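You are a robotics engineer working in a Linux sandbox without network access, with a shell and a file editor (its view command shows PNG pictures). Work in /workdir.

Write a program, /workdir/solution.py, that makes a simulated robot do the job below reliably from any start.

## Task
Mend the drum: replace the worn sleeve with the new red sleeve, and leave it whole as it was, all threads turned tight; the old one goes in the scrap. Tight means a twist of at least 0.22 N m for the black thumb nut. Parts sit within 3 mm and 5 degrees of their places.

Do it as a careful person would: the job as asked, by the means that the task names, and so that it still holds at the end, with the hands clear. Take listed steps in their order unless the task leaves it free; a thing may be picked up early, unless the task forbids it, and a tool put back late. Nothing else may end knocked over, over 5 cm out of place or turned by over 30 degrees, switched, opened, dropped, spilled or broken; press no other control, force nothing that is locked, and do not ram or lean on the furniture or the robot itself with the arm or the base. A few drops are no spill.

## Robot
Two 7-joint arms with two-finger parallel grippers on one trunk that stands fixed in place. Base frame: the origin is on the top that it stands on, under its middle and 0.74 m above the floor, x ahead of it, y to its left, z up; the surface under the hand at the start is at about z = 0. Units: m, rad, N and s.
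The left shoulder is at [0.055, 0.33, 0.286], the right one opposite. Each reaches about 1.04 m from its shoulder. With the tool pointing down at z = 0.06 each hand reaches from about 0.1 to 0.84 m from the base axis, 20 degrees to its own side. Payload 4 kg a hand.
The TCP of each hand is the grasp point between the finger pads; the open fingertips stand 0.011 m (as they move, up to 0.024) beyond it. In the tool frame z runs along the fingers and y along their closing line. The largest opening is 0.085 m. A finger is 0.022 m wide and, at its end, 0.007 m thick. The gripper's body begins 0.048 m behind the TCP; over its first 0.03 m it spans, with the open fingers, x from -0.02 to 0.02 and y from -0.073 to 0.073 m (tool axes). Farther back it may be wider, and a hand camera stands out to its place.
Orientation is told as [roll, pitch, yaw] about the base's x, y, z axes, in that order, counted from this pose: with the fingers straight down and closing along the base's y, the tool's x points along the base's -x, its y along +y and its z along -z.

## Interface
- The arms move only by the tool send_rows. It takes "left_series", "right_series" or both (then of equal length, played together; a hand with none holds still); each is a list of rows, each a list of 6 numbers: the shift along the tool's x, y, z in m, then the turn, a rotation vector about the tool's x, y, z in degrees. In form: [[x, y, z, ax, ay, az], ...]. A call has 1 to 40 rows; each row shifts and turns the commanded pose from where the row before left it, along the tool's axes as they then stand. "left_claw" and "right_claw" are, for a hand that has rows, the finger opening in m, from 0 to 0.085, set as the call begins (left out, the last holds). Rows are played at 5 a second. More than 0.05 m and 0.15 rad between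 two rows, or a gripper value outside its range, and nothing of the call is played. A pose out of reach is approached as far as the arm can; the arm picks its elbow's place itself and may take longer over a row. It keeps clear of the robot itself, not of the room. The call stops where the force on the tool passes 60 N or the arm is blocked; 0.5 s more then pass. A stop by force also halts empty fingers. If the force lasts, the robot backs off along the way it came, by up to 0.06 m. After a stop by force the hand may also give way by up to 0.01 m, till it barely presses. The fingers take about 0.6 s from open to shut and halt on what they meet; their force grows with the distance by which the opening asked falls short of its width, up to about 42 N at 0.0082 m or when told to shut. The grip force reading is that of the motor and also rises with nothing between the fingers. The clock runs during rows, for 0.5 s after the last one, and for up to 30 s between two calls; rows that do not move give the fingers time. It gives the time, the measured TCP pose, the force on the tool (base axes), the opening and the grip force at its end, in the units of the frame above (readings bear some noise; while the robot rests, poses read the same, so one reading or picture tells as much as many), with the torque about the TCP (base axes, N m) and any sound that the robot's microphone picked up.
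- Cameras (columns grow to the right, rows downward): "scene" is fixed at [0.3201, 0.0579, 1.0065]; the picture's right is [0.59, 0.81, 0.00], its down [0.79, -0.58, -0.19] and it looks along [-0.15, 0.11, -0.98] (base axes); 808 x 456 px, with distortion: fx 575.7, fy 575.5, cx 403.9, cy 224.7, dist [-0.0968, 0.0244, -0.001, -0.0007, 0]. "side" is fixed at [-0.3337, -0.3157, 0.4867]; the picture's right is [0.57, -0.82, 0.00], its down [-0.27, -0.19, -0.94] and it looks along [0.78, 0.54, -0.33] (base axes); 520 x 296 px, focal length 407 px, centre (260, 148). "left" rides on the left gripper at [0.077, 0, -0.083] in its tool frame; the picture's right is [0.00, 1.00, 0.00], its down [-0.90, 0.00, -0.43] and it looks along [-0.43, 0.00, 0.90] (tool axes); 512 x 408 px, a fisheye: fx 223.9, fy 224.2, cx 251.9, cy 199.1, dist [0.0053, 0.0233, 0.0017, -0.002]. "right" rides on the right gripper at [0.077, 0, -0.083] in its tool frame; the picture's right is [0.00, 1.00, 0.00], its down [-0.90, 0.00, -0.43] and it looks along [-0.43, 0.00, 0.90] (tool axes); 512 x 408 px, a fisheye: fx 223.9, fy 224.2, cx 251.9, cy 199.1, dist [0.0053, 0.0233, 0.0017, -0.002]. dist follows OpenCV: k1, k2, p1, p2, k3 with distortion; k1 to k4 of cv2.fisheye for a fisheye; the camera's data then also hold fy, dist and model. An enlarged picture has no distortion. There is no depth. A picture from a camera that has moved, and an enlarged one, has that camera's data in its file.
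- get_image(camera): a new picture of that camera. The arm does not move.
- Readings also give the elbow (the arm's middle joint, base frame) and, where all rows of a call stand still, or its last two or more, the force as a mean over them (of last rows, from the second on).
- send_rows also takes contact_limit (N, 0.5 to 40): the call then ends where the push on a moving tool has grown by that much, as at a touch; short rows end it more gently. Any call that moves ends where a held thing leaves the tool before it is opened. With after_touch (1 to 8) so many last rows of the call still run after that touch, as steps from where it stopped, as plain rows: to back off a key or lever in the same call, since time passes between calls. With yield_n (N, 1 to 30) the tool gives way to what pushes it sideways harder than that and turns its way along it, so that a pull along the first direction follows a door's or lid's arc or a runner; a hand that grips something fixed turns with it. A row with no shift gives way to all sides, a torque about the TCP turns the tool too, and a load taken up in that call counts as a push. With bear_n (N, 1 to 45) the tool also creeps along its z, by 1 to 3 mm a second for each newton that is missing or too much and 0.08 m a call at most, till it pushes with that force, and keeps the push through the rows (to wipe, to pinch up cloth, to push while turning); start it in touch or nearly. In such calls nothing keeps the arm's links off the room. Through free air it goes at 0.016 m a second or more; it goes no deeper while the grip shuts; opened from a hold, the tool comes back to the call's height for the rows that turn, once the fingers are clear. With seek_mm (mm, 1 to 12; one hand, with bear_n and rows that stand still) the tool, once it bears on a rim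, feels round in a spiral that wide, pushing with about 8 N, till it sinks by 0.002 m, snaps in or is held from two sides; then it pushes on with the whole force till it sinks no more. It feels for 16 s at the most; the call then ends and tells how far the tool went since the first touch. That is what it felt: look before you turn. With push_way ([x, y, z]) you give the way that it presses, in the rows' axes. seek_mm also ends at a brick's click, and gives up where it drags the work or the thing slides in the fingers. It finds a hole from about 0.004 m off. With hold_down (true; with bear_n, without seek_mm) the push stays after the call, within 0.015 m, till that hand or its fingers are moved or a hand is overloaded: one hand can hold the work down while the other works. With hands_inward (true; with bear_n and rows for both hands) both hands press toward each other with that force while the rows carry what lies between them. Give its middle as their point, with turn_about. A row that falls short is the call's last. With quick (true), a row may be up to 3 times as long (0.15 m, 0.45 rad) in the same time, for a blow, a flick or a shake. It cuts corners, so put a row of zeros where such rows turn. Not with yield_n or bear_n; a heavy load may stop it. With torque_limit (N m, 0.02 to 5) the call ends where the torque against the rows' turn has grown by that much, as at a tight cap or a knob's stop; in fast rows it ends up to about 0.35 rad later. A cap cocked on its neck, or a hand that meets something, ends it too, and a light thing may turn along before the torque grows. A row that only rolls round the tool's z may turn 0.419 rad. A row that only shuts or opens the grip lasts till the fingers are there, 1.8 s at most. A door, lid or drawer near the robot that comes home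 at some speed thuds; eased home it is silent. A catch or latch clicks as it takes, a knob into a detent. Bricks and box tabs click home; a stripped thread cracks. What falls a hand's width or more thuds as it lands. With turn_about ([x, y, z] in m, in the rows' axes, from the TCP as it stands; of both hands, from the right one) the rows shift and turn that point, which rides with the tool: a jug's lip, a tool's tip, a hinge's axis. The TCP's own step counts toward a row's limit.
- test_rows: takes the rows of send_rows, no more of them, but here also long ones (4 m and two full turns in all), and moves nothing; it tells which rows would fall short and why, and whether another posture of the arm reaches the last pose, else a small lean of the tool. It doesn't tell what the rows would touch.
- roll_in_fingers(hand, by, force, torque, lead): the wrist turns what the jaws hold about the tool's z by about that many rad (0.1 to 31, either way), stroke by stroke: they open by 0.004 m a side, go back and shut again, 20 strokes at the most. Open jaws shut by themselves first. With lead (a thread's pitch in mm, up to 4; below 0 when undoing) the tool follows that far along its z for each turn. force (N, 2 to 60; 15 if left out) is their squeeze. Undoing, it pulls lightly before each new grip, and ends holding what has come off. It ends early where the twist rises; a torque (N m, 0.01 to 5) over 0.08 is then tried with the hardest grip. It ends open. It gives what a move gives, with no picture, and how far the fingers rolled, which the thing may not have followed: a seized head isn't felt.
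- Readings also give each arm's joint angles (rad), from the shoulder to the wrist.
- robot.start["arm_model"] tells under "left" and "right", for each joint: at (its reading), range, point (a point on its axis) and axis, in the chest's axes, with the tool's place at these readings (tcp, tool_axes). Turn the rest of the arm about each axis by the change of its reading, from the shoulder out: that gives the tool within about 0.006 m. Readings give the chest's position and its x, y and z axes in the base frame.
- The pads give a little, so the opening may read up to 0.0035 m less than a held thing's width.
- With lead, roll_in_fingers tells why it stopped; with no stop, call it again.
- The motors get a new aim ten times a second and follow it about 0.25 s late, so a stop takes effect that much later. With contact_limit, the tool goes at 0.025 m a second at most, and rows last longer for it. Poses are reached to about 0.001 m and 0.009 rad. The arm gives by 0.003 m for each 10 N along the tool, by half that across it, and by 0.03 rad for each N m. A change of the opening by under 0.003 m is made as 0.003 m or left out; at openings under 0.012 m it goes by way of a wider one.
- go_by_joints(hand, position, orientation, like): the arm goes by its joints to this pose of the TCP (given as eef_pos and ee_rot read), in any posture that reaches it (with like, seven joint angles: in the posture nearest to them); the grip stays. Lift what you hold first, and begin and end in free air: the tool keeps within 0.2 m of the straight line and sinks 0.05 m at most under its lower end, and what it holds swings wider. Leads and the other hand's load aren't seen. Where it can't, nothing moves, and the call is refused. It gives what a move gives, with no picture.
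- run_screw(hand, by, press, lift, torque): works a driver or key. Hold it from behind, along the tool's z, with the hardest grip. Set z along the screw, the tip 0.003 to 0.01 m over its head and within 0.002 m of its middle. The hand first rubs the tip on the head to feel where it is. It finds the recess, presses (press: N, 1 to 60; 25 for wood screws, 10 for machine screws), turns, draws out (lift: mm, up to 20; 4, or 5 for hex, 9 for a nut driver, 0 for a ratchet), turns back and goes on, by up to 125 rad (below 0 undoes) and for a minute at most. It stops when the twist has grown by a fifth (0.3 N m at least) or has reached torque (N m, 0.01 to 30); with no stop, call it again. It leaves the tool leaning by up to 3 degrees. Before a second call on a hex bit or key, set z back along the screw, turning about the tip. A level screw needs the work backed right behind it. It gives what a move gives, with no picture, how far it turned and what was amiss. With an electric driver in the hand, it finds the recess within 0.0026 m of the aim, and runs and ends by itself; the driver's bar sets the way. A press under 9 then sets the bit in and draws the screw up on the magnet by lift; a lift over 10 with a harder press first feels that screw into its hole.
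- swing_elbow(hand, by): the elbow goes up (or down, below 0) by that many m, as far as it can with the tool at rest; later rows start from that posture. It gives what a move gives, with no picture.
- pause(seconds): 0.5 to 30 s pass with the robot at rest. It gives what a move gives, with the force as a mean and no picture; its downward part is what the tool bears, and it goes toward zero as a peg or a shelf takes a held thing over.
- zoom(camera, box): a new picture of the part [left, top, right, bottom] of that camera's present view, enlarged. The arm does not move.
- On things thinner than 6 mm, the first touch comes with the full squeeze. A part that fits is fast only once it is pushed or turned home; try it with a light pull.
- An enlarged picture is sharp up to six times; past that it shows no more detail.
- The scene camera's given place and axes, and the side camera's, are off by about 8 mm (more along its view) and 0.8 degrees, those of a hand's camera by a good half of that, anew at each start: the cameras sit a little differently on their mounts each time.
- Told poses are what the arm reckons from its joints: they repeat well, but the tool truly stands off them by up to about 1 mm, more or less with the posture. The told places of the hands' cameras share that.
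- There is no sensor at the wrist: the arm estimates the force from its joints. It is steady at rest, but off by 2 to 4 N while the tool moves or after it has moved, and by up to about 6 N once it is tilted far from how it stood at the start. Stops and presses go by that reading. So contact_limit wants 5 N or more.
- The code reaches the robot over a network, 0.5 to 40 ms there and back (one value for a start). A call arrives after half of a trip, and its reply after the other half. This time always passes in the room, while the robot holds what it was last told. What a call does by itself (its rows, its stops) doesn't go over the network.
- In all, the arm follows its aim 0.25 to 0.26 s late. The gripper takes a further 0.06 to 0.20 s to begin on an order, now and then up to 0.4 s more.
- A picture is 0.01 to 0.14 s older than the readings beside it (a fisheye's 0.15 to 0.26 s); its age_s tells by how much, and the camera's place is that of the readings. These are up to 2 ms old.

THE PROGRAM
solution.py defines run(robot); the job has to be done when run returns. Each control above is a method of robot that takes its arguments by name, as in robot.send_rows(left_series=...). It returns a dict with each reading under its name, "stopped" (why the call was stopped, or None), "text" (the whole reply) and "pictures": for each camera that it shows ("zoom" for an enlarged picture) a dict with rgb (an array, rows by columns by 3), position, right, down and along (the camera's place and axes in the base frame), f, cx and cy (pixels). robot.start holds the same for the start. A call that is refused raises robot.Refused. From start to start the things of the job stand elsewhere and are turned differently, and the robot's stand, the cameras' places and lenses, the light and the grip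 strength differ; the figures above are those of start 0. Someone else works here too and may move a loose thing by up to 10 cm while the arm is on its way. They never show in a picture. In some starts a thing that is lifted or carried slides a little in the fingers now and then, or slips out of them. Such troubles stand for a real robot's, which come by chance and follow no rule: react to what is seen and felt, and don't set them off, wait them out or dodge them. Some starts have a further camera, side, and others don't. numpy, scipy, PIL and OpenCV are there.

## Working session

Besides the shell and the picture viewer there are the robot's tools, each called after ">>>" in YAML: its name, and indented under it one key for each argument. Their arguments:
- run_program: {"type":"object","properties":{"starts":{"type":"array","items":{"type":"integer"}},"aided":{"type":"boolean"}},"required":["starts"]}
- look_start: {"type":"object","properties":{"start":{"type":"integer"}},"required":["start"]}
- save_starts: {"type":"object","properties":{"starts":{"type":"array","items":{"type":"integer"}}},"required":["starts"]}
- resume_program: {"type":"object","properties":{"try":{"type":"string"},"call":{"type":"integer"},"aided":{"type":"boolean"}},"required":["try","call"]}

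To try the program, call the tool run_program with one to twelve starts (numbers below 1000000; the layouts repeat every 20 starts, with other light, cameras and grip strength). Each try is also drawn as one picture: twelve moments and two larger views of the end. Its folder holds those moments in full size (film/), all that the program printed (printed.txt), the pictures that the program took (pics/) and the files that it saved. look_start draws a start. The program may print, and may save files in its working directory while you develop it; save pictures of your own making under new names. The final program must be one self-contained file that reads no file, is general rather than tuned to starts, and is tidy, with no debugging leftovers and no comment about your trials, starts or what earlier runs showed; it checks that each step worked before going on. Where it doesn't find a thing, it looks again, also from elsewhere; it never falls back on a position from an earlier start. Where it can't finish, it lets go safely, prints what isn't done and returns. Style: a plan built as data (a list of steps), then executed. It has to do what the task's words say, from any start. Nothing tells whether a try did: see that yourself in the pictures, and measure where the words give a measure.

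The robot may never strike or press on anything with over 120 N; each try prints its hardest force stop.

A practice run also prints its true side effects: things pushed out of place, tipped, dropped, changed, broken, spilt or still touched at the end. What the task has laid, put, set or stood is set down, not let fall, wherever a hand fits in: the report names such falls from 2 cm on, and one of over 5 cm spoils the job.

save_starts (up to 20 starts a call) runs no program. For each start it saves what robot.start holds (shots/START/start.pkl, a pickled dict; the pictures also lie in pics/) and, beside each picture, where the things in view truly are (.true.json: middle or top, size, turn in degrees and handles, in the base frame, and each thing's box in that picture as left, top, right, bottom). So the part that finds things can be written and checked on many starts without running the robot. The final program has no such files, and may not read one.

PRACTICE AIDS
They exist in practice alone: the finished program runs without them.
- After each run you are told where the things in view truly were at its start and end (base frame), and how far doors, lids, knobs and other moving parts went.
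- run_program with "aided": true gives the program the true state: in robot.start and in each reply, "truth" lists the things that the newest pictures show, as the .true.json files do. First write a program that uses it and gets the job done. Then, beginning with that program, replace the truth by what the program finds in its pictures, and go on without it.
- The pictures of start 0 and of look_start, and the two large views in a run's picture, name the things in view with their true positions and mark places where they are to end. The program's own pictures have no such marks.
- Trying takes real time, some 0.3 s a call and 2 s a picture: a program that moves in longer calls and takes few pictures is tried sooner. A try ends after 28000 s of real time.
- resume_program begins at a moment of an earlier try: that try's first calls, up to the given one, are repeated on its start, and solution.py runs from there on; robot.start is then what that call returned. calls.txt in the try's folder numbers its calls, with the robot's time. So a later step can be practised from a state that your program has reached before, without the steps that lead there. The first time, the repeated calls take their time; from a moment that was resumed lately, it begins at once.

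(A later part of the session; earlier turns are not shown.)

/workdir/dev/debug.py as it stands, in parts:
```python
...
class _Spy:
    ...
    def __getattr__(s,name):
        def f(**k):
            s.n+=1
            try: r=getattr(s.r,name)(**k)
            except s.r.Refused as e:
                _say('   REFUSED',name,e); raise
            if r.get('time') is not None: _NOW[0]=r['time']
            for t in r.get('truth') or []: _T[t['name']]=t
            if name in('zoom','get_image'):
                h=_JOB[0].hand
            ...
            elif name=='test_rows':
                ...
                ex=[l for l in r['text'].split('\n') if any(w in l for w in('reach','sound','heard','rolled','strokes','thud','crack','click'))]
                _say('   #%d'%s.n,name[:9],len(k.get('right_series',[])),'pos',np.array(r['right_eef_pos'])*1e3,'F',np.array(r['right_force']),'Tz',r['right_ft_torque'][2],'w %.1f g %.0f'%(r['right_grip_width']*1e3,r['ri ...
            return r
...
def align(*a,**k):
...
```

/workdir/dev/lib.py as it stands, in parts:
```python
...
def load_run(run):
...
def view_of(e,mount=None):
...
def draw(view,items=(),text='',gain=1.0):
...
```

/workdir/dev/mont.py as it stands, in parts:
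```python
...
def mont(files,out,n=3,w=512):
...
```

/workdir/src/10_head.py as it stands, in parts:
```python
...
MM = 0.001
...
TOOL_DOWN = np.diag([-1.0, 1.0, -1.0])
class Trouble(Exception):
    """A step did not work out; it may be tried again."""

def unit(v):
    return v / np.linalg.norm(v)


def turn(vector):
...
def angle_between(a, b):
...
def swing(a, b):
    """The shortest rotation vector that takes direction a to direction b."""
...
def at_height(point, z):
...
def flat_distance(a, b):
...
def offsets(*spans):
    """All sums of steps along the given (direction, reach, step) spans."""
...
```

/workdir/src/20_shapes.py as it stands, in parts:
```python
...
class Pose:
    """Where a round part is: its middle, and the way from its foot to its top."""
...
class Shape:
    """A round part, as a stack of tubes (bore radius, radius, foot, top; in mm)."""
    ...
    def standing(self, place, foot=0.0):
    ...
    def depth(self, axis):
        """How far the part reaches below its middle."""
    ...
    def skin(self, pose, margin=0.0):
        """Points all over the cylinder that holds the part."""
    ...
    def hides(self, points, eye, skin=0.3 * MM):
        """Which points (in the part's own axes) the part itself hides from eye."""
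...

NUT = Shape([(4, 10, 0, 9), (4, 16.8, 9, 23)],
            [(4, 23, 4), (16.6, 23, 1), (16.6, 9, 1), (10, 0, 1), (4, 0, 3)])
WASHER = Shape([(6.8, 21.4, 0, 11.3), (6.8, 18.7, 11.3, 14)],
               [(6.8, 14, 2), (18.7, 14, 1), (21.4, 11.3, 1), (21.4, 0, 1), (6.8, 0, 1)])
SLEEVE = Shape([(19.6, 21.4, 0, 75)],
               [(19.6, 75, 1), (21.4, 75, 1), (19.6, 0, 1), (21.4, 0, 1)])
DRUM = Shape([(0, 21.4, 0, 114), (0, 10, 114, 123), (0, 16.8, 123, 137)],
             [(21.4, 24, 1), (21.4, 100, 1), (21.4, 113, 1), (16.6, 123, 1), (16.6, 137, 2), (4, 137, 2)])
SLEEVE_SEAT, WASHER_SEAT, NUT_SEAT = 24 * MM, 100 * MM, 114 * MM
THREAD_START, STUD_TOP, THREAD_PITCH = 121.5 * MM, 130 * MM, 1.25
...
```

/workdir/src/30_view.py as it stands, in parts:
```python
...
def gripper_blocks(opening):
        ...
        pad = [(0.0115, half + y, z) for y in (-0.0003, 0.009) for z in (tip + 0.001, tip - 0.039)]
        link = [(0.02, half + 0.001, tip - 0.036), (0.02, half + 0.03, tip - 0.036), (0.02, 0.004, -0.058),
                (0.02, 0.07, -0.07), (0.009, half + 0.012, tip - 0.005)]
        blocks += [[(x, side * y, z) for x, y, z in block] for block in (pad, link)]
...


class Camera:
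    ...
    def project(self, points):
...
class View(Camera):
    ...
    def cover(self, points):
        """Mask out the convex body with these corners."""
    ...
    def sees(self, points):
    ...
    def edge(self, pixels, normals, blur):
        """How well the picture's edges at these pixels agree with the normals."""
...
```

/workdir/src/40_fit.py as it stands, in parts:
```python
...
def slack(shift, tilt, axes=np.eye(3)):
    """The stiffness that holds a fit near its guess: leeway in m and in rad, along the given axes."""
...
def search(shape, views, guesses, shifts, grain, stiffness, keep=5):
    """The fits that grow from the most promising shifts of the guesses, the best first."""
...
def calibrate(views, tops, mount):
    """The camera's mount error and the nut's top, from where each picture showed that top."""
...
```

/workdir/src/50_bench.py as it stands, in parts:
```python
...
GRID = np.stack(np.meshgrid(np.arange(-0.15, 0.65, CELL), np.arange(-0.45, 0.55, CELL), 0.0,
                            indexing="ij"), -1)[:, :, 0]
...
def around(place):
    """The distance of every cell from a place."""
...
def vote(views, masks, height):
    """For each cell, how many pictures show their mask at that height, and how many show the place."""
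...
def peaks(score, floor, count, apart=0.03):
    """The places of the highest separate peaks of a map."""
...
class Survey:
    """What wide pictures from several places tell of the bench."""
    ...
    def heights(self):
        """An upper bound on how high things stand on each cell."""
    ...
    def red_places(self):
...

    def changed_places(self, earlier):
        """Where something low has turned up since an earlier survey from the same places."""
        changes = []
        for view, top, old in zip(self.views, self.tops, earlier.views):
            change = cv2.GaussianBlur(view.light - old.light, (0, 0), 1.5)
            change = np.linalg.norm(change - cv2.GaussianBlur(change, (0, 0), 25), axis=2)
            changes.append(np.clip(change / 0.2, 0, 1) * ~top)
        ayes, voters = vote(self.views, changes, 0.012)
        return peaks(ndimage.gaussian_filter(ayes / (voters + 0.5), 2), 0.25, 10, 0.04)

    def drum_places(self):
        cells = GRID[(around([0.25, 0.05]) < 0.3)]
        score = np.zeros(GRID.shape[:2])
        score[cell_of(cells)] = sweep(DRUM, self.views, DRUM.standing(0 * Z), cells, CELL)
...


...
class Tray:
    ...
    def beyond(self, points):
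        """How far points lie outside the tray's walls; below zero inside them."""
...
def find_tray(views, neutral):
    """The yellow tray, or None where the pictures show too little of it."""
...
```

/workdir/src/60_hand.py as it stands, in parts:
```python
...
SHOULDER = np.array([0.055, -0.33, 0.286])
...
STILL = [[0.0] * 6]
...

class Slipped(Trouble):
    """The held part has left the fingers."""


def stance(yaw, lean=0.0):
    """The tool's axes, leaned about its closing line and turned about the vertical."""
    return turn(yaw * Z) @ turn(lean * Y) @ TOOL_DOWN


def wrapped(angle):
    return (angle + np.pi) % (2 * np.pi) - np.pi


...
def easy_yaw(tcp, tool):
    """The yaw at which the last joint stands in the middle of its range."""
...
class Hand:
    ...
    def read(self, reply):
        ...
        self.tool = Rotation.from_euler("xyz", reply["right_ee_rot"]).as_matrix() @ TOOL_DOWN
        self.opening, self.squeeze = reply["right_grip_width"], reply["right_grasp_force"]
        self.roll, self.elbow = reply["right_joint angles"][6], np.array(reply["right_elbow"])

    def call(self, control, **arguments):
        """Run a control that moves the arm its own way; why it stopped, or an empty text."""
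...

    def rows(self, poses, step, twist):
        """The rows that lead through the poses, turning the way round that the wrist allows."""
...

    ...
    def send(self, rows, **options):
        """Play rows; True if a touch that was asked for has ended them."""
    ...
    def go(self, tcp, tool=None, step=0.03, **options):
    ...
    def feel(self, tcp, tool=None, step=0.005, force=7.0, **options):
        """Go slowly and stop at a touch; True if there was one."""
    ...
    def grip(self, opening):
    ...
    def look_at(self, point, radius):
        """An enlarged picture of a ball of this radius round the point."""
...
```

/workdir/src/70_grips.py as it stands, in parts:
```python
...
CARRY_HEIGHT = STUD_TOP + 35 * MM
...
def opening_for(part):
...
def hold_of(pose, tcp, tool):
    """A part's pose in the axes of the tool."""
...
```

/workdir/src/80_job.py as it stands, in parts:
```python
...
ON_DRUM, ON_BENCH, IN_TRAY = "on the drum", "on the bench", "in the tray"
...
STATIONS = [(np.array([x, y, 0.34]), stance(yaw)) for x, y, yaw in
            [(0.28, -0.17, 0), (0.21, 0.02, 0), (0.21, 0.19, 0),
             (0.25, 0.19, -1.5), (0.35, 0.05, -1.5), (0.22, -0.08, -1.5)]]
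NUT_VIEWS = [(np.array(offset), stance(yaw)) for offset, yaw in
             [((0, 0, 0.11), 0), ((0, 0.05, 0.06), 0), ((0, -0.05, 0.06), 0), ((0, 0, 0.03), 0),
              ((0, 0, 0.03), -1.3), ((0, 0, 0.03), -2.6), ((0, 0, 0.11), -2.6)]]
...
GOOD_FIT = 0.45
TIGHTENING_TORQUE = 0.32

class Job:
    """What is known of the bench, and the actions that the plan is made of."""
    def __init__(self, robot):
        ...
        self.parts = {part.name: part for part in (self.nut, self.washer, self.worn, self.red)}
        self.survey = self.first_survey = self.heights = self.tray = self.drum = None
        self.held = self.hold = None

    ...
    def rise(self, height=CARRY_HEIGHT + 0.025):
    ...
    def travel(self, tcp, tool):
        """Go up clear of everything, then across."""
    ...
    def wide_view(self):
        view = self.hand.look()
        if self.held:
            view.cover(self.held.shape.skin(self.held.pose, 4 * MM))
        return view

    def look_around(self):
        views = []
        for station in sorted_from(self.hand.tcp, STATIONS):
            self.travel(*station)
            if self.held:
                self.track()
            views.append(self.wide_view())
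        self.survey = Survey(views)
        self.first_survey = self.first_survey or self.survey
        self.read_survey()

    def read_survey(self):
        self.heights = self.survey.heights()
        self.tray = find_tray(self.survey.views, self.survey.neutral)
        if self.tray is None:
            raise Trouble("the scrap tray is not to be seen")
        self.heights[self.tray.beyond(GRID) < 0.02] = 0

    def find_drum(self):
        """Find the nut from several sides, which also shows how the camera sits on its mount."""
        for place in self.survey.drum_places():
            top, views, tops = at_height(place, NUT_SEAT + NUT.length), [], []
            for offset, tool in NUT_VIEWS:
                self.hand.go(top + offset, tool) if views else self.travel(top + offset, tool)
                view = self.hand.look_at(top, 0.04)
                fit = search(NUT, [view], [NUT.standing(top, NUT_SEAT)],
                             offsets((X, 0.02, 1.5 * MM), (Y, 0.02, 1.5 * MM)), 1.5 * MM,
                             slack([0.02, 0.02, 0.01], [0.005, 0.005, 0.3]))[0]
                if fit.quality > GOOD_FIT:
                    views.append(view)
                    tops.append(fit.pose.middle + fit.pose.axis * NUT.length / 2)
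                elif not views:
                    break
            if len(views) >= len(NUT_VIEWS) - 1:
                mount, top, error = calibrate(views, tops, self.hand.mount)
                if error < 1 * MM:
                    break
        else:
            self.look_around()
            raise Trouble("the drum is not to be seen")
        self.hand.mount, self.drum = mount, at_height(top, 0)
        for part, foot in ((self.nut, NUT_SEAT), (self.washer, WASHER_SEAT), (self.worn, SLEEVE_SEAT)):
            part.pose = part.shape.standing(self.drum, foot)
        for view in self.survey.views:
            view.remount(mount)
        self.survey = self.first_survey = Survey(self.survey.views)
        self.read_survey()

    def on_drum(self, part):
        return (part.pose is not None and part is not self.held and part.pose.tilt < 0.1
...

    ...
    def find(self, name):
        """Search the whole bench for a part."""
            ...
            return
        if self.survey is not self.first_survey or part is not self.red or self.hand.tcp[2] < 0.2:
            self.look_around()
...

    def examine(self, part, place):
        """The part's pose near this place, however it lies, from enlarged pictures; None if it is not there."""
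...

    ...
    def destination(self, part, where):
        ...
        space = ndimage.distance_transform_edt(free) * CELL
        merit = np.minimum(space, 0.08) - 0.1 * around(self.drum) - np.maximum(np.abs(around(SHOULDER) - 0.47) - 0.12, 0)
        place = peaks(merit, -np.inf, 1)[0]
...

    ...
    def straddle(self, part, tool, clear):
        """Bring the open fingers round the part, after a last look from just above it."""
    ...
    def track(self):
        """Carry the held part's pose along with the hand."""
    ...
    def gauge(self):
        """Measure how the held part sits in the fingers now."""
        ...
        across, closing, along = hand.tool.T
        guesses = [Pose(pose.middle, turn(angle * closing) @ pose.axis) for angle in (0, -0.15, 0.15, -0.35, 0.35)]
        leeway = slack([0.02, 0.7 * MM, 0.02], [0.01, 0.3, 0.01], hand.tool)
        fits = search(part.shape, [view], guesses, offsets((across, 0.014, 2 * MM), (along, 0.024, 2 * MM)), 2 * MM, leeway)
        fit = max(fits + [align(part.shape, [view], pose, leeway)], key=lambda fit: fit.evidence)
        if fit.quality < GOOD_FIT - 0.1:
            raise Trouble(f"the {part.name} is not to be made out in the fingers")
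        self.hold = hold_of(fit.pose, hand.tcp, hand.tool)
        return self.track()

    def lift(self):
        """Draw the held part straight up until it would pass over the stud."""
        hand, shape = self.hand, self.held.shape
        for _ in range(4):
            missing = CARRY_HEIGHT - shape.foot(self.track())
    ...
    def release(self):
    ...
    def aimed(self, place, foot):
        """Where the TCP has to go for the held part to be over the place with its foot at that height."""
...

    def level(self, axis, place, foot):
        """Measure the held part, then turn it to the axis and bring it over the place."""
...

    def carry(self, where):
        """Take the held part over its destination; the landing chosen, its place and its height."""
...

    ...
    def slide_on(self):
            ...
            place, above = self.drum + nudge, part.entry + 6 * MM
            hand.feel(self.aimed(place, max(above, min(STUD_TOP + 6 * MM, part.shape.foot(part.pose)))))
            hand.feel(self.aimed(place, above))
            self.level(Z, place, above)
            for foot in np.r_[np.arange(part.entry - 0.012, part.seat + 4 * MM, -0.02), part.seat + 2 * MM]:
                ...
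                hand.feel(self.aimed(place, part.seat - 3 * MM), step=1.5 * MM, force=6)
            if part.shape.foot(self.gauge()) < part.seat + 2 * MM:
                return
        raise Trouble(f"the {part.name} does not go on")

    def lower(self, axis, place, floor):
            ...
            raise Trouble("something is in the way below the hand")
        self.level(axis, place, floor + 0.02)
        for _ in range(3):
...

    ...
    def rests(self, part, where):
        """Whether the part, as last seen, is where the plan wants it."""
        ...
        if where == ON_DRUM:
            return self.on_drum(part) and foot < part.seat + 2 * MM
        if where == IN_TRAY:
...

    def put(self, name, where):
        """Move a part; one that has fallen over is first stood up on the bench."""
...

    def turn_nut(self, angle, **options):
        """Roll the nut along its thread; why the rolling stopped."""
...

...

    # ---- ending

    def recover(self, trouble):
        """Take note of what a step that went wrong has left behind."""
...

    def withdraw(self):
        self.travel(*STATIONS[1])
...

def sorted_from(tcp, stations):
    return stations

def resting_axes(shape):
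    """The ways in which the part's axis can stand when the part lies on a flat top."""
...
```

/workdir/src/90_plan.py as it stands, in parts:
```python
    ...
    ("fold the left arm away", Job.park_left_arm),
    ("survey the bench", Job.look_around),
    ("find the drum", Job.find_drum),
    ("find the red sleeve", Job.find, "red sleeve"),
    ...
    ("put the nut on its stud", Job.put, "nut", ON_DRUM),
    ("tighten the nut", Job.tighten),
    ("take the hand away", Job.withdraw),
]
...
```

>>> resume_program:
  try: "011_start2"
  call: 231
  aided: true

```text
start 2: the program ran to its end; ended at 913 s after 76 calls; force stops 0; side effects: none; picture: runs/014_start2/film.png
truly, at the start (base frame, m): red sleeve middle [0.261, -0.033, 0.038], turned 10.0 degrees; clamp washer middle [0.275, 0.11, 0.107], turned -90.0 degrees; black thumb nut middle [0.275, 0.11, 0.125], turned -90.0 degrees; worn sleeve middle [0.275, 0.11, 0.062], turned -90.0 degrees; scrap top [0.194, 0.262, 0.004], turned -81.0 degrees; leaflet middle [0.469, 0.046, 0.133], turned -93.0 degrees; scrap tray middle [0.194, 0.262, 0.015], turned -81.0 degrees; wide green sleeve middle [0.315, -0.11, 0.038], turned 90.0 degrees
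truly, at the end (base frame, m): red sleeve middle [0.275, 0.11, 0.062], turned 10.0 degrees; clamp washer middle [0.275, 0.11, 0.107], turned -105.0 degrees; black thumb nut middle [0.275, 0.11, 0.126], turned -35.0 degrees; worn sleeve middle [0.193, 0.266, 0.042], turned -120.0 degrees; scrap top [0.194, 0.262, 0.004], turned -81.0 degrees; leaflet middle [0.469, 0.046, 0.133], turned -93.0 degrees; scrap tray middle [0.194, 0.262, 0.015], turned -81.0 degrees; wide green sleeve middle [0.315, -0.11, 0.038], turned 90.0 degrees; domed knob middle [0.245, -0.27, 0.016], turned 90.0 degrees; red cone ring middle [0.315, -0.27, 0.012], turned -90.0 degrees
0.4 734.0 the twist at the wrist rose to the torque asked for 0.035 2 nut -90.0 [0.2749 0.1101 0.1416] -1.229 []
0.5 746.4 the twist at the wrist rose to the torque asked for 0.017 2 nut -93.0 [0.2745 0.1103 0.1415] -1.29 []
0.6 758.9 the twist at the wrist rose to the torque asked for 0.017 2 nut -102.0 [0.2739 0.1106 0.1409] -1.414 []
0.8 780.4 None 3.002 3 nut -106.0 [0.275  0.1104 0.1397] -2.211 []
1.2 799.8 None 3.002 2 nut -107.0 [0.2749 0.1099 0.139 ] -2.991 []
2.0 825.8 None 3.002 3 nut -107.0 [0.2749 0.1097 0.1382] -2.819 []
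2.0 851.9 None 3.002 3 nut -108.0 [0.2754 0.1103 0.1378] -2.672 []
```

```bash
cd /workdir; python dev/plot_ramp.py runs/014_start2/ramp.json
```

```text
(no output)
```

View /tmp/a.png

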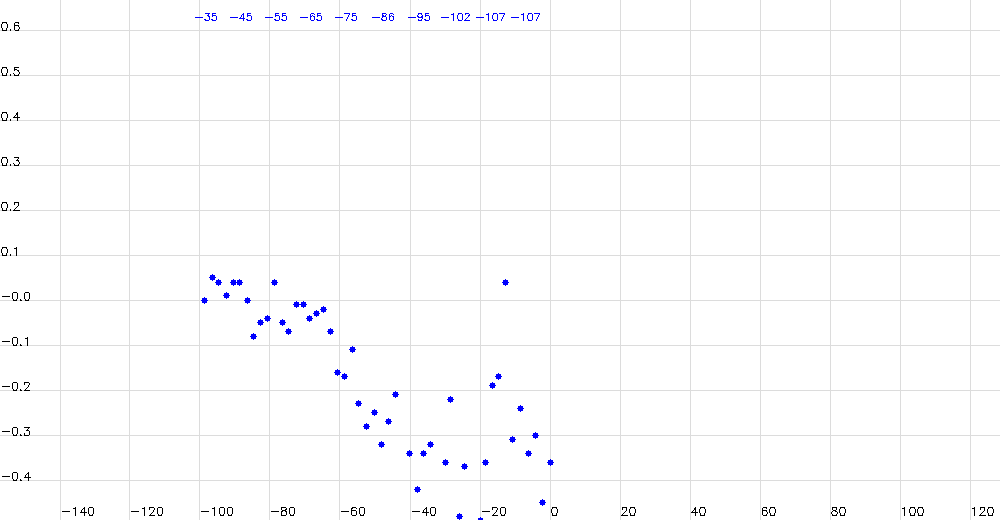

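```bash
cd /workdir; cat > /tmp/m.py <<'E'
exec(open('/workdir/dev/lib.py').read())
log=load_run('runs/011_start2')
SH={'nut':NUT,'washer':WASHER,'worn sleeve':SLEEVE,'red sleeve':SLEEVE}
ims=[]
for i in (36,43,44,48,49,28,21,67):
    e=log[i-1]; v=view_of(e)
    ims.append(draw(v,[(SH[e['part']],Pose(np.array(e['middle']),np.array(e['axis'])))],str(i),1.4))
mont(ims,'/tmp/a.png',4,440)
E
python /tmp/m.py
```

```text
(no output)
```

View /tmp/a.png

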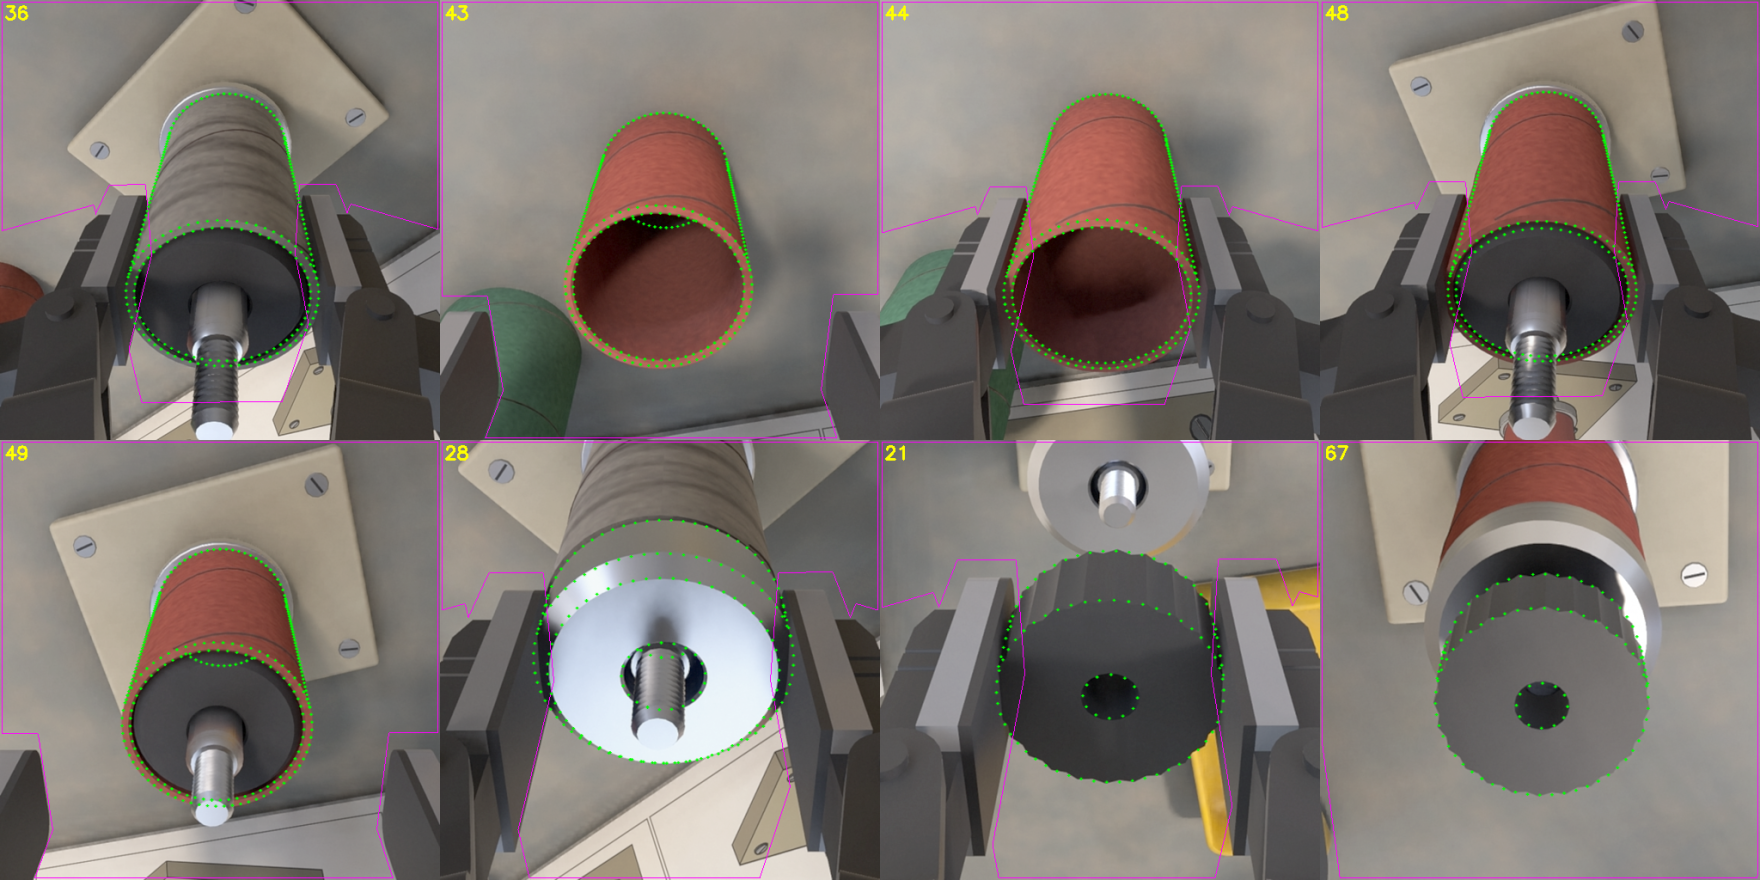

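```bash
cd /workdir; python - <<'E'
p='/workdir/src/30_view.py'; s=open(p).read()
s=s.replace('''link = [(0.02, half + 0.001, tip - 0.036), (0.02, half + 0.03, tip - 0.036), (0.02, 0.004, -0.058),
                (0.02, 0.07, -0.07), (0.009, half + 0.012, tip - 0.005)]''','''link = [(0.02, half + 0.006, tip - 0.036), (0.02, half + 0.03, tip - 0.036), (0.02, 0.007, -0.058),
                (0.02, 0.07, -0.07), (0.009, half + 0.012, tip - 0.005)]''')
open(p,'w').write(s)
E
cat > /tmp/m.py <<'E'
exec(open('/workdir/dev/lib.py').read())
log=load_run('runs/011_start2')
SH={'nut':NUT,'washer':WASHER,'worn sleeve':SLEEVE,'red sleeve':SLEEVE}
def profile(v,pose,r0,z,shape):
    rs=r0+np.arange(-20,21)*0.05; out=[]
    a=np.linspace(0,2*np.pi,200,endpoint=False); H=np.c_[np.cos(a),np.sin(a),0*a]; T=np.c_[-np.sin(a),np.cos(a),0*a]
    c=pose.middle+(z*MM-shape.length/2)*Z
    ok=~shape.hides(H*r0*MM+(z*MM-shape.length/2)*Z,v.eye-pose.middle)&v.sees(c+H*r0*MM)
    for r in rs:
        P=c+H*r*MM; px=v.project(P); al=v.project(P+1e-4*T)-px; n=np.c_[-al[:,1],al[:,0]]/np.linalg.norm(al,axis=1)[:,None]
        s=v.edge(px,n,1.0); out.append((s/(s+.1))[ok].mean() if ok.any() else 0)
    return '%.2f(%.2f)'%(rs[np.argmax(out)],max(out))
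S=slack([.02,.02,.00002],[.001,.001,.3])
SL=Shape([(19.35, 21.2, 0, 75)],[(19.35, 75, 1), (21.2, 75, 1), (19.35, 0, 1), (21.2, 0, 1)])
for i,foot in ((43,0),(42,.004),(35,.024),(49,.024),(26,0),(57,0),(17,.114),(34,0),(50,0),(27,.1),(56,.1)):
    e=log[i-1]; v=view_of(e); sh=SH[e['part']]; sh=SL if sh is SLEEVE else sh
    f=align(sh,[v],sh.standing(e['middle'],foot),S,.002)
    print(i,e['part'],'%.2f'%f.quality,[profile(v,f.pose,r/MM,(z+sh.length/2)/MM,sh) for r,z,_ in sh.rims])
ims=[draw(view_of(log[i-1]),[],str(i),1.4) for i in (44,21,43,0)]
mont(ims,'/tmp/a.png',4,380)
E
python /tmp/m.py
```

```text
43 red sleeve 0.84 ['19.30(0.75)', '21.45(0.49)', '20.15(0.25)', '21.15(0.64)']
42 worn sleeve 0.84 ['19.25(0.73)', '21.50(0.62)', '20.05(0.23)', '21.15(0.50)']
35 worn sleeve 0.76 ['19.35(0.78)', '20.20(0.41)', '18.90(0.23)', '21.20(0.57)']
49 red sleeve 0.80 ['19.35(0.73)', '21.45(0.42)', '18.65(0.21)', '21.10(0.70)']
26 nut 0.81 ['4.25(0.78)', '16.60(0.37)', '16.55(0.37)', '9.00(0.00)', '3.00(0.00)']
57 nut 0.84 ['4.25(0.79)', '16.65(0.44)', '16.50(0.32)', '9.00(0.00)', '3.00(0.00)']
17 nut 0.76 ['4.30(0.69)', '16.70(0.35)', '16.70(0.30)', '9.00(0.00)', '3.00(0.00)']
34 washer 0.78 ['6.55(0.76)', '18.50(0.48)', '21.45(0.49)', '21.35(0.36)', '6.85(0.77)']
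50 washer 0.78 ['6.50(0.78)', '18.50(0.47)', '21.45(0.49)', '21.35(0.37)', '6.85(0.77)']
27 washer 0.77 ['7.00(0.61)', '18.50(0.62)', '21.50(0.47)', '21.40(0.52)', '5.85(0.05)']
56 washer 0.75 ['6.65(0.58)', '18.50(0.56)', '21.45(0.44)', '21.45(0.69)', '7.80(0.03)']
```

View /tmp/a.png

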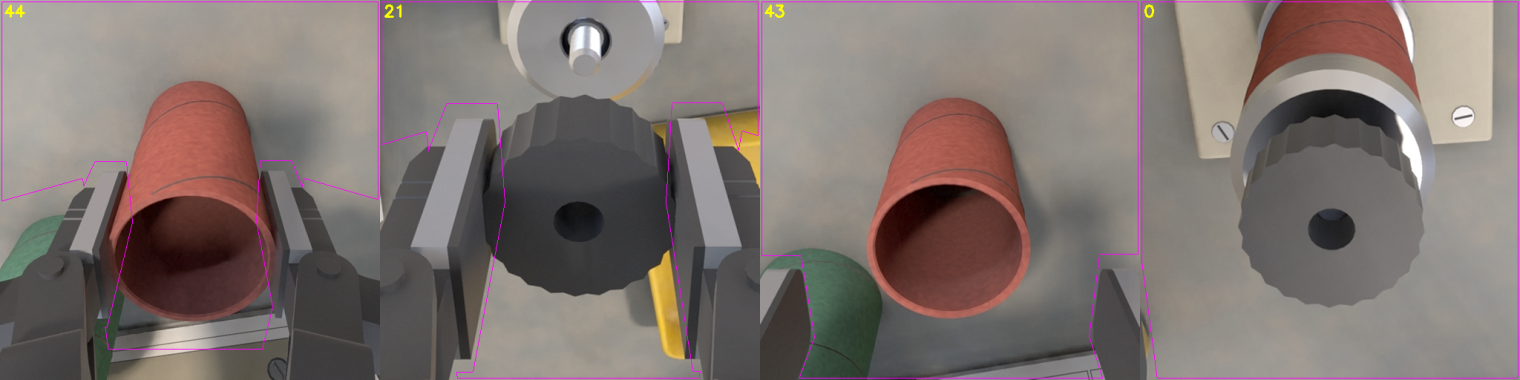

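```bash
cd /workdir; cat > /tmp/ed.py <<'E'
def sub(f,a,b,n=1):
    p='/workdir/src/'+f; s=open(p).read(); assert a in s,(f,a); open(p,'w').write(s.replace(a,b) if n==0 else s.replace(a,b,n))
def between(f,a,b,new):
    p='/workdir/src/'+f; s=open(p).read(); i=s.index(a); j=s.index(b,i) if b else len(s); open(p,'w').write(s[:i]+new+s[j:])
E
cp /tmp/ed.py dev/ed.py; python - <<'E'
exec(open('/workdir/dev/ed.py').read())
sub('30_view.py',"(0.02, half + 0.006, tip - 0.036), (0.02, half + 0.03, tip - 0.036), (0.02, 0.007, -0.058)","(0.02, half + 0.009, tip - 0.04), (0.02, half + 0.03, tip - 0.036), (0.02, 0.009, -0.058)")
between('20_shapes.py',"NUT = Shape","DRUM = Shape",'''NUT = Shape([(4.25, 10, 0, 9), (4.25, 16.8, 9, 23)],
            [(4.25, 23, 4), (16.65, 23, 1), (16.6, 9, 1), (10, 0, 1), (4.25, 0, 3)])
WASHER = Shape([(6.7, 21.45, 0, 11.3), (6.7, 18.5, 11.3, 14)],
               [(6.7, 14, 2), (18.5, 14, 1), (21.45, 11.3, 1), (21.4, 0, 1), (6.7, 0, 1)])
SLEEVE = Shape([(19.3, 21.45, 0, 75)],
               [(19.3, 75, 1.5), (21.45, 75, 1), (19.3, 0, 1.5), (21.3, 0, 1)])
''')
between('50_bench.py',"    def changed_places","    def drum_places",'''    def changed_places(self, earlier):
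        """Where something low has turned up since an earlier survey."""
        ayes, voters = vote(self.views, [~top for top in self.tops], 0.012)
        score = 0.6 * earlier.bare * (ayes / (voters + 0.5)) ** 2
        if all(np.allclose(new.eye, old.eye, atol=4 * MM) for new, old in zip(self.views, earlier.views)):
            changes = [cv2.GaussianBlur(new.light - old.light, (0, 0), 1.5)
                       for new, old in zip(self.views, earlier.views)]
            changes = [np.linalg.norm(change - cv2.GaussianBlur(change, (0, 0), 25), axis=2) for change in changes]
            ayes, voters = vote(self.views, [np.minimum(change / 0.2, 1) for change in changes], 0.012)
            score += ayes / (voters + 0.5)
        return peaks(ndimage.gaussian_filter(score, 2), 0.2, 8, 0.04)

''')
sub('60_hand.py','''        self.roll, self.elbow = reply["right_joint angles"][6], np.array(reply["right_elbow"])
''','''        self.roll, self.twist = reply["right_joint angles"][6], reply["right_ft_torque"][2]
''')
sub('60_hand.py','''        self.opening, self.squeeze = reply["right_grip_width"], reply["right_grasp_force"]
''','''        self.opening = reply["right_grip_width"]
''')
between('60_hand.py',"    def call(self","    def rows(",'''    def roll_nut(self, angle, **options):
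        """Roll what lies between the fingers along the thread; why that stopped, or an empty text."""
        reply = self.robot.roll_in_fingers(hand="right", by=angle, lead=THREAD_PITCH * np.sign(angle), **options)
        self.read(reply)
        self.aim = self.tool
        return reply["stopped"] or ""

    def spin(self, angle):
        """Turn a little about the tool's axis; the torque about the vertical that is felt then."""
        self.aim = self.aim @ turn(angle * Z)
        self.send(2 * [[0, 0, 0, 0, 0, np.degrees(angle) / 2]] + STILL)
        return self.twist

''')
f='80_job.py'
sub(f,"TIGHTENING_TORQUE = 0.32","SEAT_TOLERANCE = 2.5 * MM\nTIGHT_ENOUGH, TIGHTEST = 0.3, 0.42")
sub(f,"NUT_VIEWS = [","DETOURS = [0 * X, np.array([-0.05, -0.07, 0.0]), 0 * X, np.array([0.05, 0.0, 0.0])]\nNUT_VIEWS = [")
sub(f,"        self.survey = self.first_survey = self.heights = self.tray = self.drum = None\n","        self.survey = self.reference = self.heights = self.tray = self.drum = None\n        self.failed_searches = 0\n")
between(f,"    def look_around(self)","    def on_drum",'''    def look_around(self):
        """Survey the bench; after a search has failed, from other places."""
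        views, detour = [], DETOURS[self.failed_searches % len(DETOURS)]
        for tcp, tool in STATIONS:
            self.travel(tcp + detour, turn(-0.3 * detour.any() * Z) @ tool)
            views.append(self.wide_view())
        self.survey = Survey(views)
        if self.reference is None and self.drum is not None:
            self.reference = self.survey
        tray = find_tray(views, self.survey.neutral)
        if tray is None:
            raise Missing("the scrap tray")
        self.tray, self.heights = tray, self.survey.heights()
        self.heights[tray.beyond(GRID) < 0.02] = 0

    def find_drum(self):
        """Find the nut from several sides, which also shows how the camera sits on its mount."""
        self.look_around()
        for place in self.survey.drum_places():
            views, tops = self.view_nut(at_height(place, NUT_SEAT + NUT.length))
            if len(views) < len(NUT_VIEWS) - 1:
                continue
            mount, top, error = calibrate(views, tops, self.hand.mount)
            if error < 1 * MM:
                self.hand.mount, self.drum, self.failed_searches = mount, at_height(top, 0), 0
                for part, foot in ((self.nut, NUT_SEAT), (self.washer, WASHER_SEAT), (self.worn, SLEEVE_SEAT)):
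                    part.pose = part.shape.standing(self.drum, foot)
                return
        raise Missing("the drum")

    def view_nut(self, top):
        """Pictures of a nut that has its top about here, and where each one shows that top."""
        views, tops = [], []
        shifts = offsets((X, 0.02, 1.5 * MM), (Y, 0.02, 1.5 * MM))
        leeway = slack([0.02, 0.02, 0.01], [0.005, 0.005, 0.3])
        self.rise(0.3)
        for offset, tool in NUT_VIEWS:
            self.hand.go(top + offset, tool)
            view = self.hand.look_at(top, 0.04)
            fit = search(NUT, [view], [NUT.standing(top, NUT_SEAT)], shifts, 1.5 * MM, leeway)[0]
            if fit.quality > GOOD_FIT:
                views.append(view)
                tops.append(fit.pose.middle + fit.pose.axis * NUT.length / 2)
            elif not views:
                break
        return views, tops

''')
sub(f,'''        if self.held:
            view.cover(self.held.shape.skin(self.held.pose, 4 * MM))''','''        if self.held:
            view.cover(self.held.shape.skin(self.track(), 4 * MM))''')
between(f,"        if self.survey is not self.first_survey","    def examine",'''        self.look_around()
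        places = self.survey.red_places() if part is self.red else self.survey.changed_places(self.reference)
        for place in places[:2] + [self.drum] + places[2:]:
            part.pose = self.examine(part, place)
            if part.pose is not None:
                self.failed_searches = 0
                return
        raise Missing(f"the {name}")

''')
sub('10_head.py','''def unit(v)''','''class Slipped(Trouble):
    """The held part has left the fingers."""


class Missing(Trouble):
    """A search has found nothing."""

    def __init__(self, thing):
        super().__init__(f"{thing} is not to be seen")


def unit(v)''')
between('60_hand.py',"class Slipped","def stance","")
sub(f,"merit = np.minimum(space, 0.08) - 0.1 * around(self.drum) - np.maximum(np.abs(around(SHOULDER) - 0.47) - 0.12, 0)",
 "awkward = np.maximum(np.abs(around(SHOULDER) - 0.47) - 0.12, 0) + np.maximum(0.12 - GRID[..., 0], 0) / 4\n        merit = np.minimum(space, 0.06) - 0.15 * around(self.drum) - awkward")
between(f,"        guesses = [Pose(pose.middle, turn(angle * closing)","        self.hold = hold_of(fit.pose",'''        leeway = slack([0.02, 0.7 * MM, 0.02], [0.01, 0.3, 0.01], hand.tool)
        shifts = offsets((across, 0.014, 2 * MM), (along, 0.026, 2 * MM))
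        fit = align(part.shape, [view], pose, leeway, 1.5 * MM)
        for angles in ([0, -0.15, 0.15], np.arange(-1.2, 1.3, 0.2)):
            guesses = [Pose(pose.middle, turn(angle * closing) @ pose.axis) for angle in angles]
            rival = search(part.shape, [view], guesses, shifts, 2 * MM, leeway)[0]
            fit = rival if rival.evidence > 1.08 * fit.evidence else fit
            if fit.quality > 0.7:
                break
        if fit.quality < GOOD_FIT:
            raise Trouble(f"the {part.name} is not to be made out in the fingers")
''')
between(f,"    def level(self","    def carry",'''    def level(self, axis, place, foot, tolerance):
        """Measure the held part, then turn it to the axis and bring it over the place."""
        hand, pose = self.hand, self.gauge()
        if angle_between(pose.axis, axis) > tolerance / 0.035:
            correction = turn(swing(pose.axis, axis))
            middle = at_height(place, foot + self.held.shape.depth(axis))
            hand.feel(middle + correction @ (hand.tcp - pose.middle), correction @ hand.aim, force=10)
        for _ in range(3):
            if flat_distance(self.aimed(place, foot), hand.tcp) > tolerance:
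                hand.feel(self.aimed(place, foot), force=10)

''')
sub(f,"self.level(Z, place, above)","self.level(Z, place, above, 0.5 * MM)")
sub(f,"self.level(axis, place, floor + 0.02)","self.level(axis, place, floor + 0.03, 1.5 * MM)")
sub(f,"            hand.feel(self.aimed(place, max(above, min(STUD_TOP + 6 * MM, part.shape.foot(part.pose)))))\n","")
sub(f,"part.seat + 2 * MM:\n                return","part.seat + SEAT_TOLERANCE:\n                return")
sub(f,"return self.on_drum(part) and foot < part.seat + 2 * MM","return self.on_drum(part) and foot < part.seat + SEAT_TOLERANCE")
between(f,"    def turn_nut","    # ---- ending",'''    def reach_for_nut(self):
        """Put the open fingers round the nut on its stud; the height of its foot."""
        self.straddle(self.nut, stance(easy_yaw(self.drum, TOOL_DOWN) + 1.2), CARRY_HEIGHT + 0.025)
        return NUT.foot(self.nut.pose)

    def roll_nut(self, angle, **options):
        start = self.hand.tcp[2]
        stop = self.hand.roll_nut(angle, **options)
        self.nut.pose = Pose(self.nut.pose.middle + (self.hand.tcp[2] - start) * Z, Z)
        return stop

    def unscrew(self):
        """Undo the nut until it is loose in the fingers."""
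        if not self.on_drum(self.nut):
            return
        for _ in range(5):
            self.reach_for_nut()
            if "come off" in self.roll_nut(-21.0, force=40):
                self.held, self.hold = self.nut, hold_of(self.nut.pose, self.hand.tcp, self.hand.tool)
                self.gauge()
                self.lift()
                return
        raise Trouble("the nut does not come off its thread")

    def run_down(self):
        """Screw the nut down its stud until it meets the washer."""
        if not self.rests(self.nut, ON_DRUM):
            self.put("nut", ON_DRUM)
        foot, stalls = self.reach_for_nut(), 0
        while stalls < 3:
            stiff = "twist" in self.roll_nut(21.0, force=20, torque=0.3)
            before, foot = foot, self.reach_for_nut()
            if stiff and foot < NUT_SEAT + SEAT_TOLERANCE:
                return
            stalls += foot > before - 1.5 * MM
        self.unscrew()
        raise Trouble("the nut does not run down its thread")

    def tighten(self):
        """Turn the nut on in small steps with the hardest grip, and measure the torque as a mean over several."""
        hand, step, felt, torque = self.hand, np.radians(2), [], 0.0
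        if flat_distance(hand.tcp, self.drum) > 2 * MM or hand.tcp[2] > NUT_SEAT + 0.035 or hand.roll < 0:
            self.reach_for_nut()
        idle = np.mean([hand.spin(step) for _ in range(8)])
        hand.grip(0.0)
        while len(felt) < 32 and torque < TIGHTEST:
            felt.append(hand.spin(step) - idle)
            torque = max(torque, sum(felt[-6:]) / 6)
        hand.grip(opening_for(self.nut))
        self.rise()
        if torque < TIGHT_ENOUGH:
            raise Trouble(f"the nut took only {torque:.2f} N m")
        print(f"The nut is tightened to about {torque:.2f} N m.")

''')
between(f,"    def recover","    def withdraw",'''    def check_scrap(self):
        """See that the worn sleeve is still in the tray, and put it back if it is not."""
        if self.held is None and self.worn.pose is not None:
            self.look_around()
            self.worn.pose = self.examine(self.worn, self.worn.pose.middle)
        if self.held is None:
            self.find(self.worn.name)
        if not self.rests(self.worn, IN_TRAY):
            self.put(self.worn.name, IN_TRAY)

    def recover(self, trouble):
        """Take note of what a step that went wrong has left behind."""
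        if isinstance(trouble, Missing):
            self.failed_searches += 1
        if isinstance(trouble, Slipped) and self.held:
            self.held.pose = None
            self.release()

''')
between(f,"def sorted_from","def resting_axes","")
f='90_plan.py'
sub(f,'''    ("survey the bench", Job.look_around),\n''','')
sub(f,'''    ("tighten the nut", Job.tighten),\n''','''    ("screw the nut down", Job.run_down),\n    ("tighten the nut", Job.tighten),\n    ("check the scrap", Job.check_scrap),\n''')
E
sed -i "s/'el %.2f'%r\['right_elbow'\]\[2\],/'el %.2f'%r['right_elbow'][2],/; s/name\[:9\]/name[:4]/; s/(r\['stopped'\] or '')\[:70\]/('TOUCH' if 'as was asked' in (r['stopped'] or '') else (r['stopped'] or '')[:110])/" dev/debug.py
./mk.sh dev/debug.py
```

```text
1438 solution.py
```

>>> run_program:
  starts: [1,5,11,13]
  aided: true

```text
start 1: the program ran to its end; ended at 554 s after 232 calls; force stops 0; side effects: none; picture: runs/015_start1/film.png
truly, at the start (base frame, m): red sleeve middle [0.306, -0.016, 0.038], turned -146.0 degrees; clamp washer middle [0.325, 0.11, 0.107], turned -90.0 degrees; black thumb nut middle [0.325, 0.11, 0.125], turned -90.0 degrees; worn sleeve middle [0.325, 0.11, 0.062], turned -90.0 degrees; scrap top [0.379, 0.298, 0.004], turned -91.0 degrees; scrap tray middle [0.379, 0.298, 0.015], turned -91.0 degrees; wide green sleeve middle [0.365, -0.11, 0.038], turned 90.0 degrees; leaflet middle [0.566, 0.143, 0.133], turned -87.0 degrees
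truly, at the end (base frame, m): rubber core middle [0.325, 0.11, 0.062], turned -90.0 degrees; red sleeve middle [0.325, 0.11, 0.062], turned -145.0 degrees; clamp washer middle [0.199, 0.055, 0.007], turned -91.0 degrees; black thumb nut middle [0.195, 0.141, 0.012], turned -137.0 degrees; worn sleeve middle [0.381, 0.297, 0.042], turned -75.0 degrees; scrap top [0.379, 0.298, 0.004], turned -91.0 degrees; wide green sleeve middle [0.365, -0.11, 0.038], turned 90.0 degrees; domed knob middle [0.295, -0.27, 0.016], turned 90.0 degrees
put the washer back: stopped in row 7 (right hand): the held thing left the tool; the commanded pose is now the measured one
put the washer back: the scrap tray is not to be seen
put the washer back: the scrap tray is not to be seen
put the washer back: the scrap tray is not to be seen
put the washer back: the scrap tray is not to be seen
put the washer back: the scrap tray is not to be seen
Not done: put the washer back; put the nut on its stud; screw the nut down; tighten the nut; check the scrap; take the hand away
t 553.6 pics 87

start 5: the program ran to its end; ended at 1004 s after 409 calls; force stops 0; side effects: none; picture: runs/015_start5/film.png
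truly, at the start (base frame, m): red sleeve middle [0.324, -0.038, 0.038], turned 106.0 degrees; clamp washer middle [0.375, 0.16, 0.107], turned -90.0 degrees; black thumb nut middle [0.375, 0.16, 0.125], turned -90.0 degrees; worn sleeve middle [0.375, 0.16, 0.062], turned -90.0 degrees; scrap top [0.382, 0.339, 0.004], turned -71.0 degrees; leaflet middle [0.572, 0.075, 0.133], turned -90.0 degrees; wide green sleeve middle [0.415, -0.06, 0.038], turned 90.0 degrees; scrap tray middle [0.382, 0.339, 0.015], turned -71.0 degrees; red cone ring middle [0.415, -0.22, 0.012], turned -90.0 degrees; domed knob middle [0.345, -0.22, 0.016], turned 90.0 degrees
truly, at the end (base frame, m): red sleeve middle [0.375, 0.16, 0.062], turned 91.0 degrees; clamp washer middle [0.375, 0.16, 0.107], turned -75.0 degrees; black thumb nut middle [0.375, 0.16, 0.125], turned -15.0 degrees; worn sleeve middle [0.385, 0.337, 0.042], turned -87.0 degrees; scrap top [0.382, 0.339, 0.004], turned -71.0 degrees; wide green sleeve middle [0.415, -0.06, 0.038], turned 90.0 degrees; domed knob middle [0.345, -0.22, 0.016], turned 90.0 degrees; leaflet middle [0.572, 0.075, 0.133], turned -90.0 degrees
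put the worn sleeve in the scrap: the place in the tray keeps changing
The nut is tightened to about 0.44 N m.
check the scrap: the scrap tray is not to be seen
check the scrap: the scrap tray is not to be seen
check the scrap: the scrap tray is not to be seen
check the scrap: the scrap tray is not to be seen
check the scrap: the scrap tray is not to be seen
check the scrap: the scrap tray is not to be seen
Not done: check the scrap; take the hand away
t 1004.4 pics 150

start 11: the program ran to its end; ended at 409 s after 149 calls; force stops 0; side effects: none; picture: runs/015_start11/film.png
truly, at the start (base frame, m): red sleeve middle [0.222, -0.141, 0.038], turned 99.0 degrees; clamp washer middle [0.202, -0.046, 0.107], turned -135.0 degrees; black thumb nut middle [0.202, -0.046, 0.125], turned -135.0 degrees; worn sleeve middle [0.202, -0.046, 0.062], turned -135.0 degrees; scrap top [0.257, 0.12, 0.004], turned -103.0 degrees; leaflet middle [0.362, -0.216, 0.133], turned -134.0 degrees; scrap tray middle [0.257, 0.12, 0.015], turned -103.0 degrees; wide green sleeve middle [0.074, -0.23, 0.038], turned 45.0 degrees
truly, at the end (base frame, m): red sleeve middle [0.222, -0.141, 0.038], turned 99.0 degrees; clamp washer middle [0.202, -0.046, 0.107], turned -135.0 degrees; black thumb nut middle [0.202, -0.046, 0.133], turned 39.0 degrees; worn sleeve middle [0.202, -0.046, 0.062], turned -135.0 degrees; scrap top [0.257, 0.12, 0.004], turned -103.0 degrees; scrap tray middle [0.257, 0.12, 0.015], turned -103.0 degrees; leaflet middle [0.362, -0.216, 0.133], turned -134.0 degrees; wide green sleeve middle [0.074, -0.23, 0.038], turned 45.0 degrees
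undo the nut: the nut does not come off its thread
undo the nut: stopped in row 3 (right hand): the arm was blocked (upper arm on something outside); the commanded pose is now the measured one
undo the nut: the nut does not come off its thread
undo the nut: stopped in row 5 (right hand): the arm was blocked (upper arm on something outside); the commanded pose is now the measured one
undo the nut: stopped in row 3 (right hand): the arm was blocked (upper arm on something outside); the commanded pose is now the measured one
undo the nut: stopped in row 3 (right hand): the arm was blocked (upper arm on something outside); the commanded pose is now the measured one
let go safely: stopped in row 2 (right hand): the arm was blocked (upper arm on something outside); the commanded pose is now the measured one
Not done: undo the nut; set the nut aside; set the washer aside; put the worn sleeve in the scrap; slide the red sleeve on; put the washer back; put the nut on its stud; screw the nut down; tighten the nut; check the scrap; take the hand away
t 408.6 pics 39

start 13: the program ran to its end; ended at 735 s after 232 calls; force stops 0; side effects: drum nut is still touched; picture: runs/015_start13/film.png
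truly, at the start (base frame, m): red sleeve middle [0.054, -0.112, 0.038], turned -42.0 degrees; clamp washer middle [0.202, -0.046, 0.107], turned -135.0 degrees; black thumb nut middle [0.202, -0.046, 0.125], turned -135.0 degrees; worn sleeve middle [0.202, -0.046, 0.062], turned -135.0 degrees; scrap top [0.251, 0.153, 0.004], turned -160.0 degrees; leaflet middle [0.36, -0.134, 0.133], turned -143.0 degrees; scrap tray middle [0.251, 0.153, 0.015], turned -160.0 degrees
truly, at the end (base frame, m): red sleeve middle [0.054, -0.112, 0.038], turned -42.0 degrees; clamp washer middle [0.202, -0.046, 0.107], turned -135.0 degrees; black thumb nut middle [0.214, 0.019, 0.324], turned -48.0 degrees; worn sleeve middle [0.202, -0.046, 0.062], turned -135.0 degrees; scrap top [0.251, 0.153, 0.004], turned -160.0 degrees; leaflet middle [0.36, -0.134, 0.133], turned -143.0 degrees; scrap tray middle [0.251, 0.153, 0.015], turned -160.0 degrees; wide green sleeve middle [0.074, -0.23, 0.038], turned 45.0 degrees
undo the nut: the nut does not come off its thread
undo the nut: the nut does not come off its thread
undo the nut: the nut does not come off its thread
undo the nut: the nut does not come off its thread
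undo the nut: the nut does not come off its thread
undo the nut: the nut does not come off its thread
let go safely: stopped in row 3 (right hand): the arm was blocked (upper arm on something outside); the commanded pose is now the measured one
let go safely: stopped in row 3 (right hand): the arm was blocked (upper arm on something outside); the commanded pose is now the measured one
Not done: undo the nut; set the nut aside; set the washer aside; put the worn sleeve in the scrap; slide the red sleeve on; put the washer back; put the nut on its stud; screw the nut down; tighten the nut; check the scrap; take the hand away
t 734.7 pics 52
```

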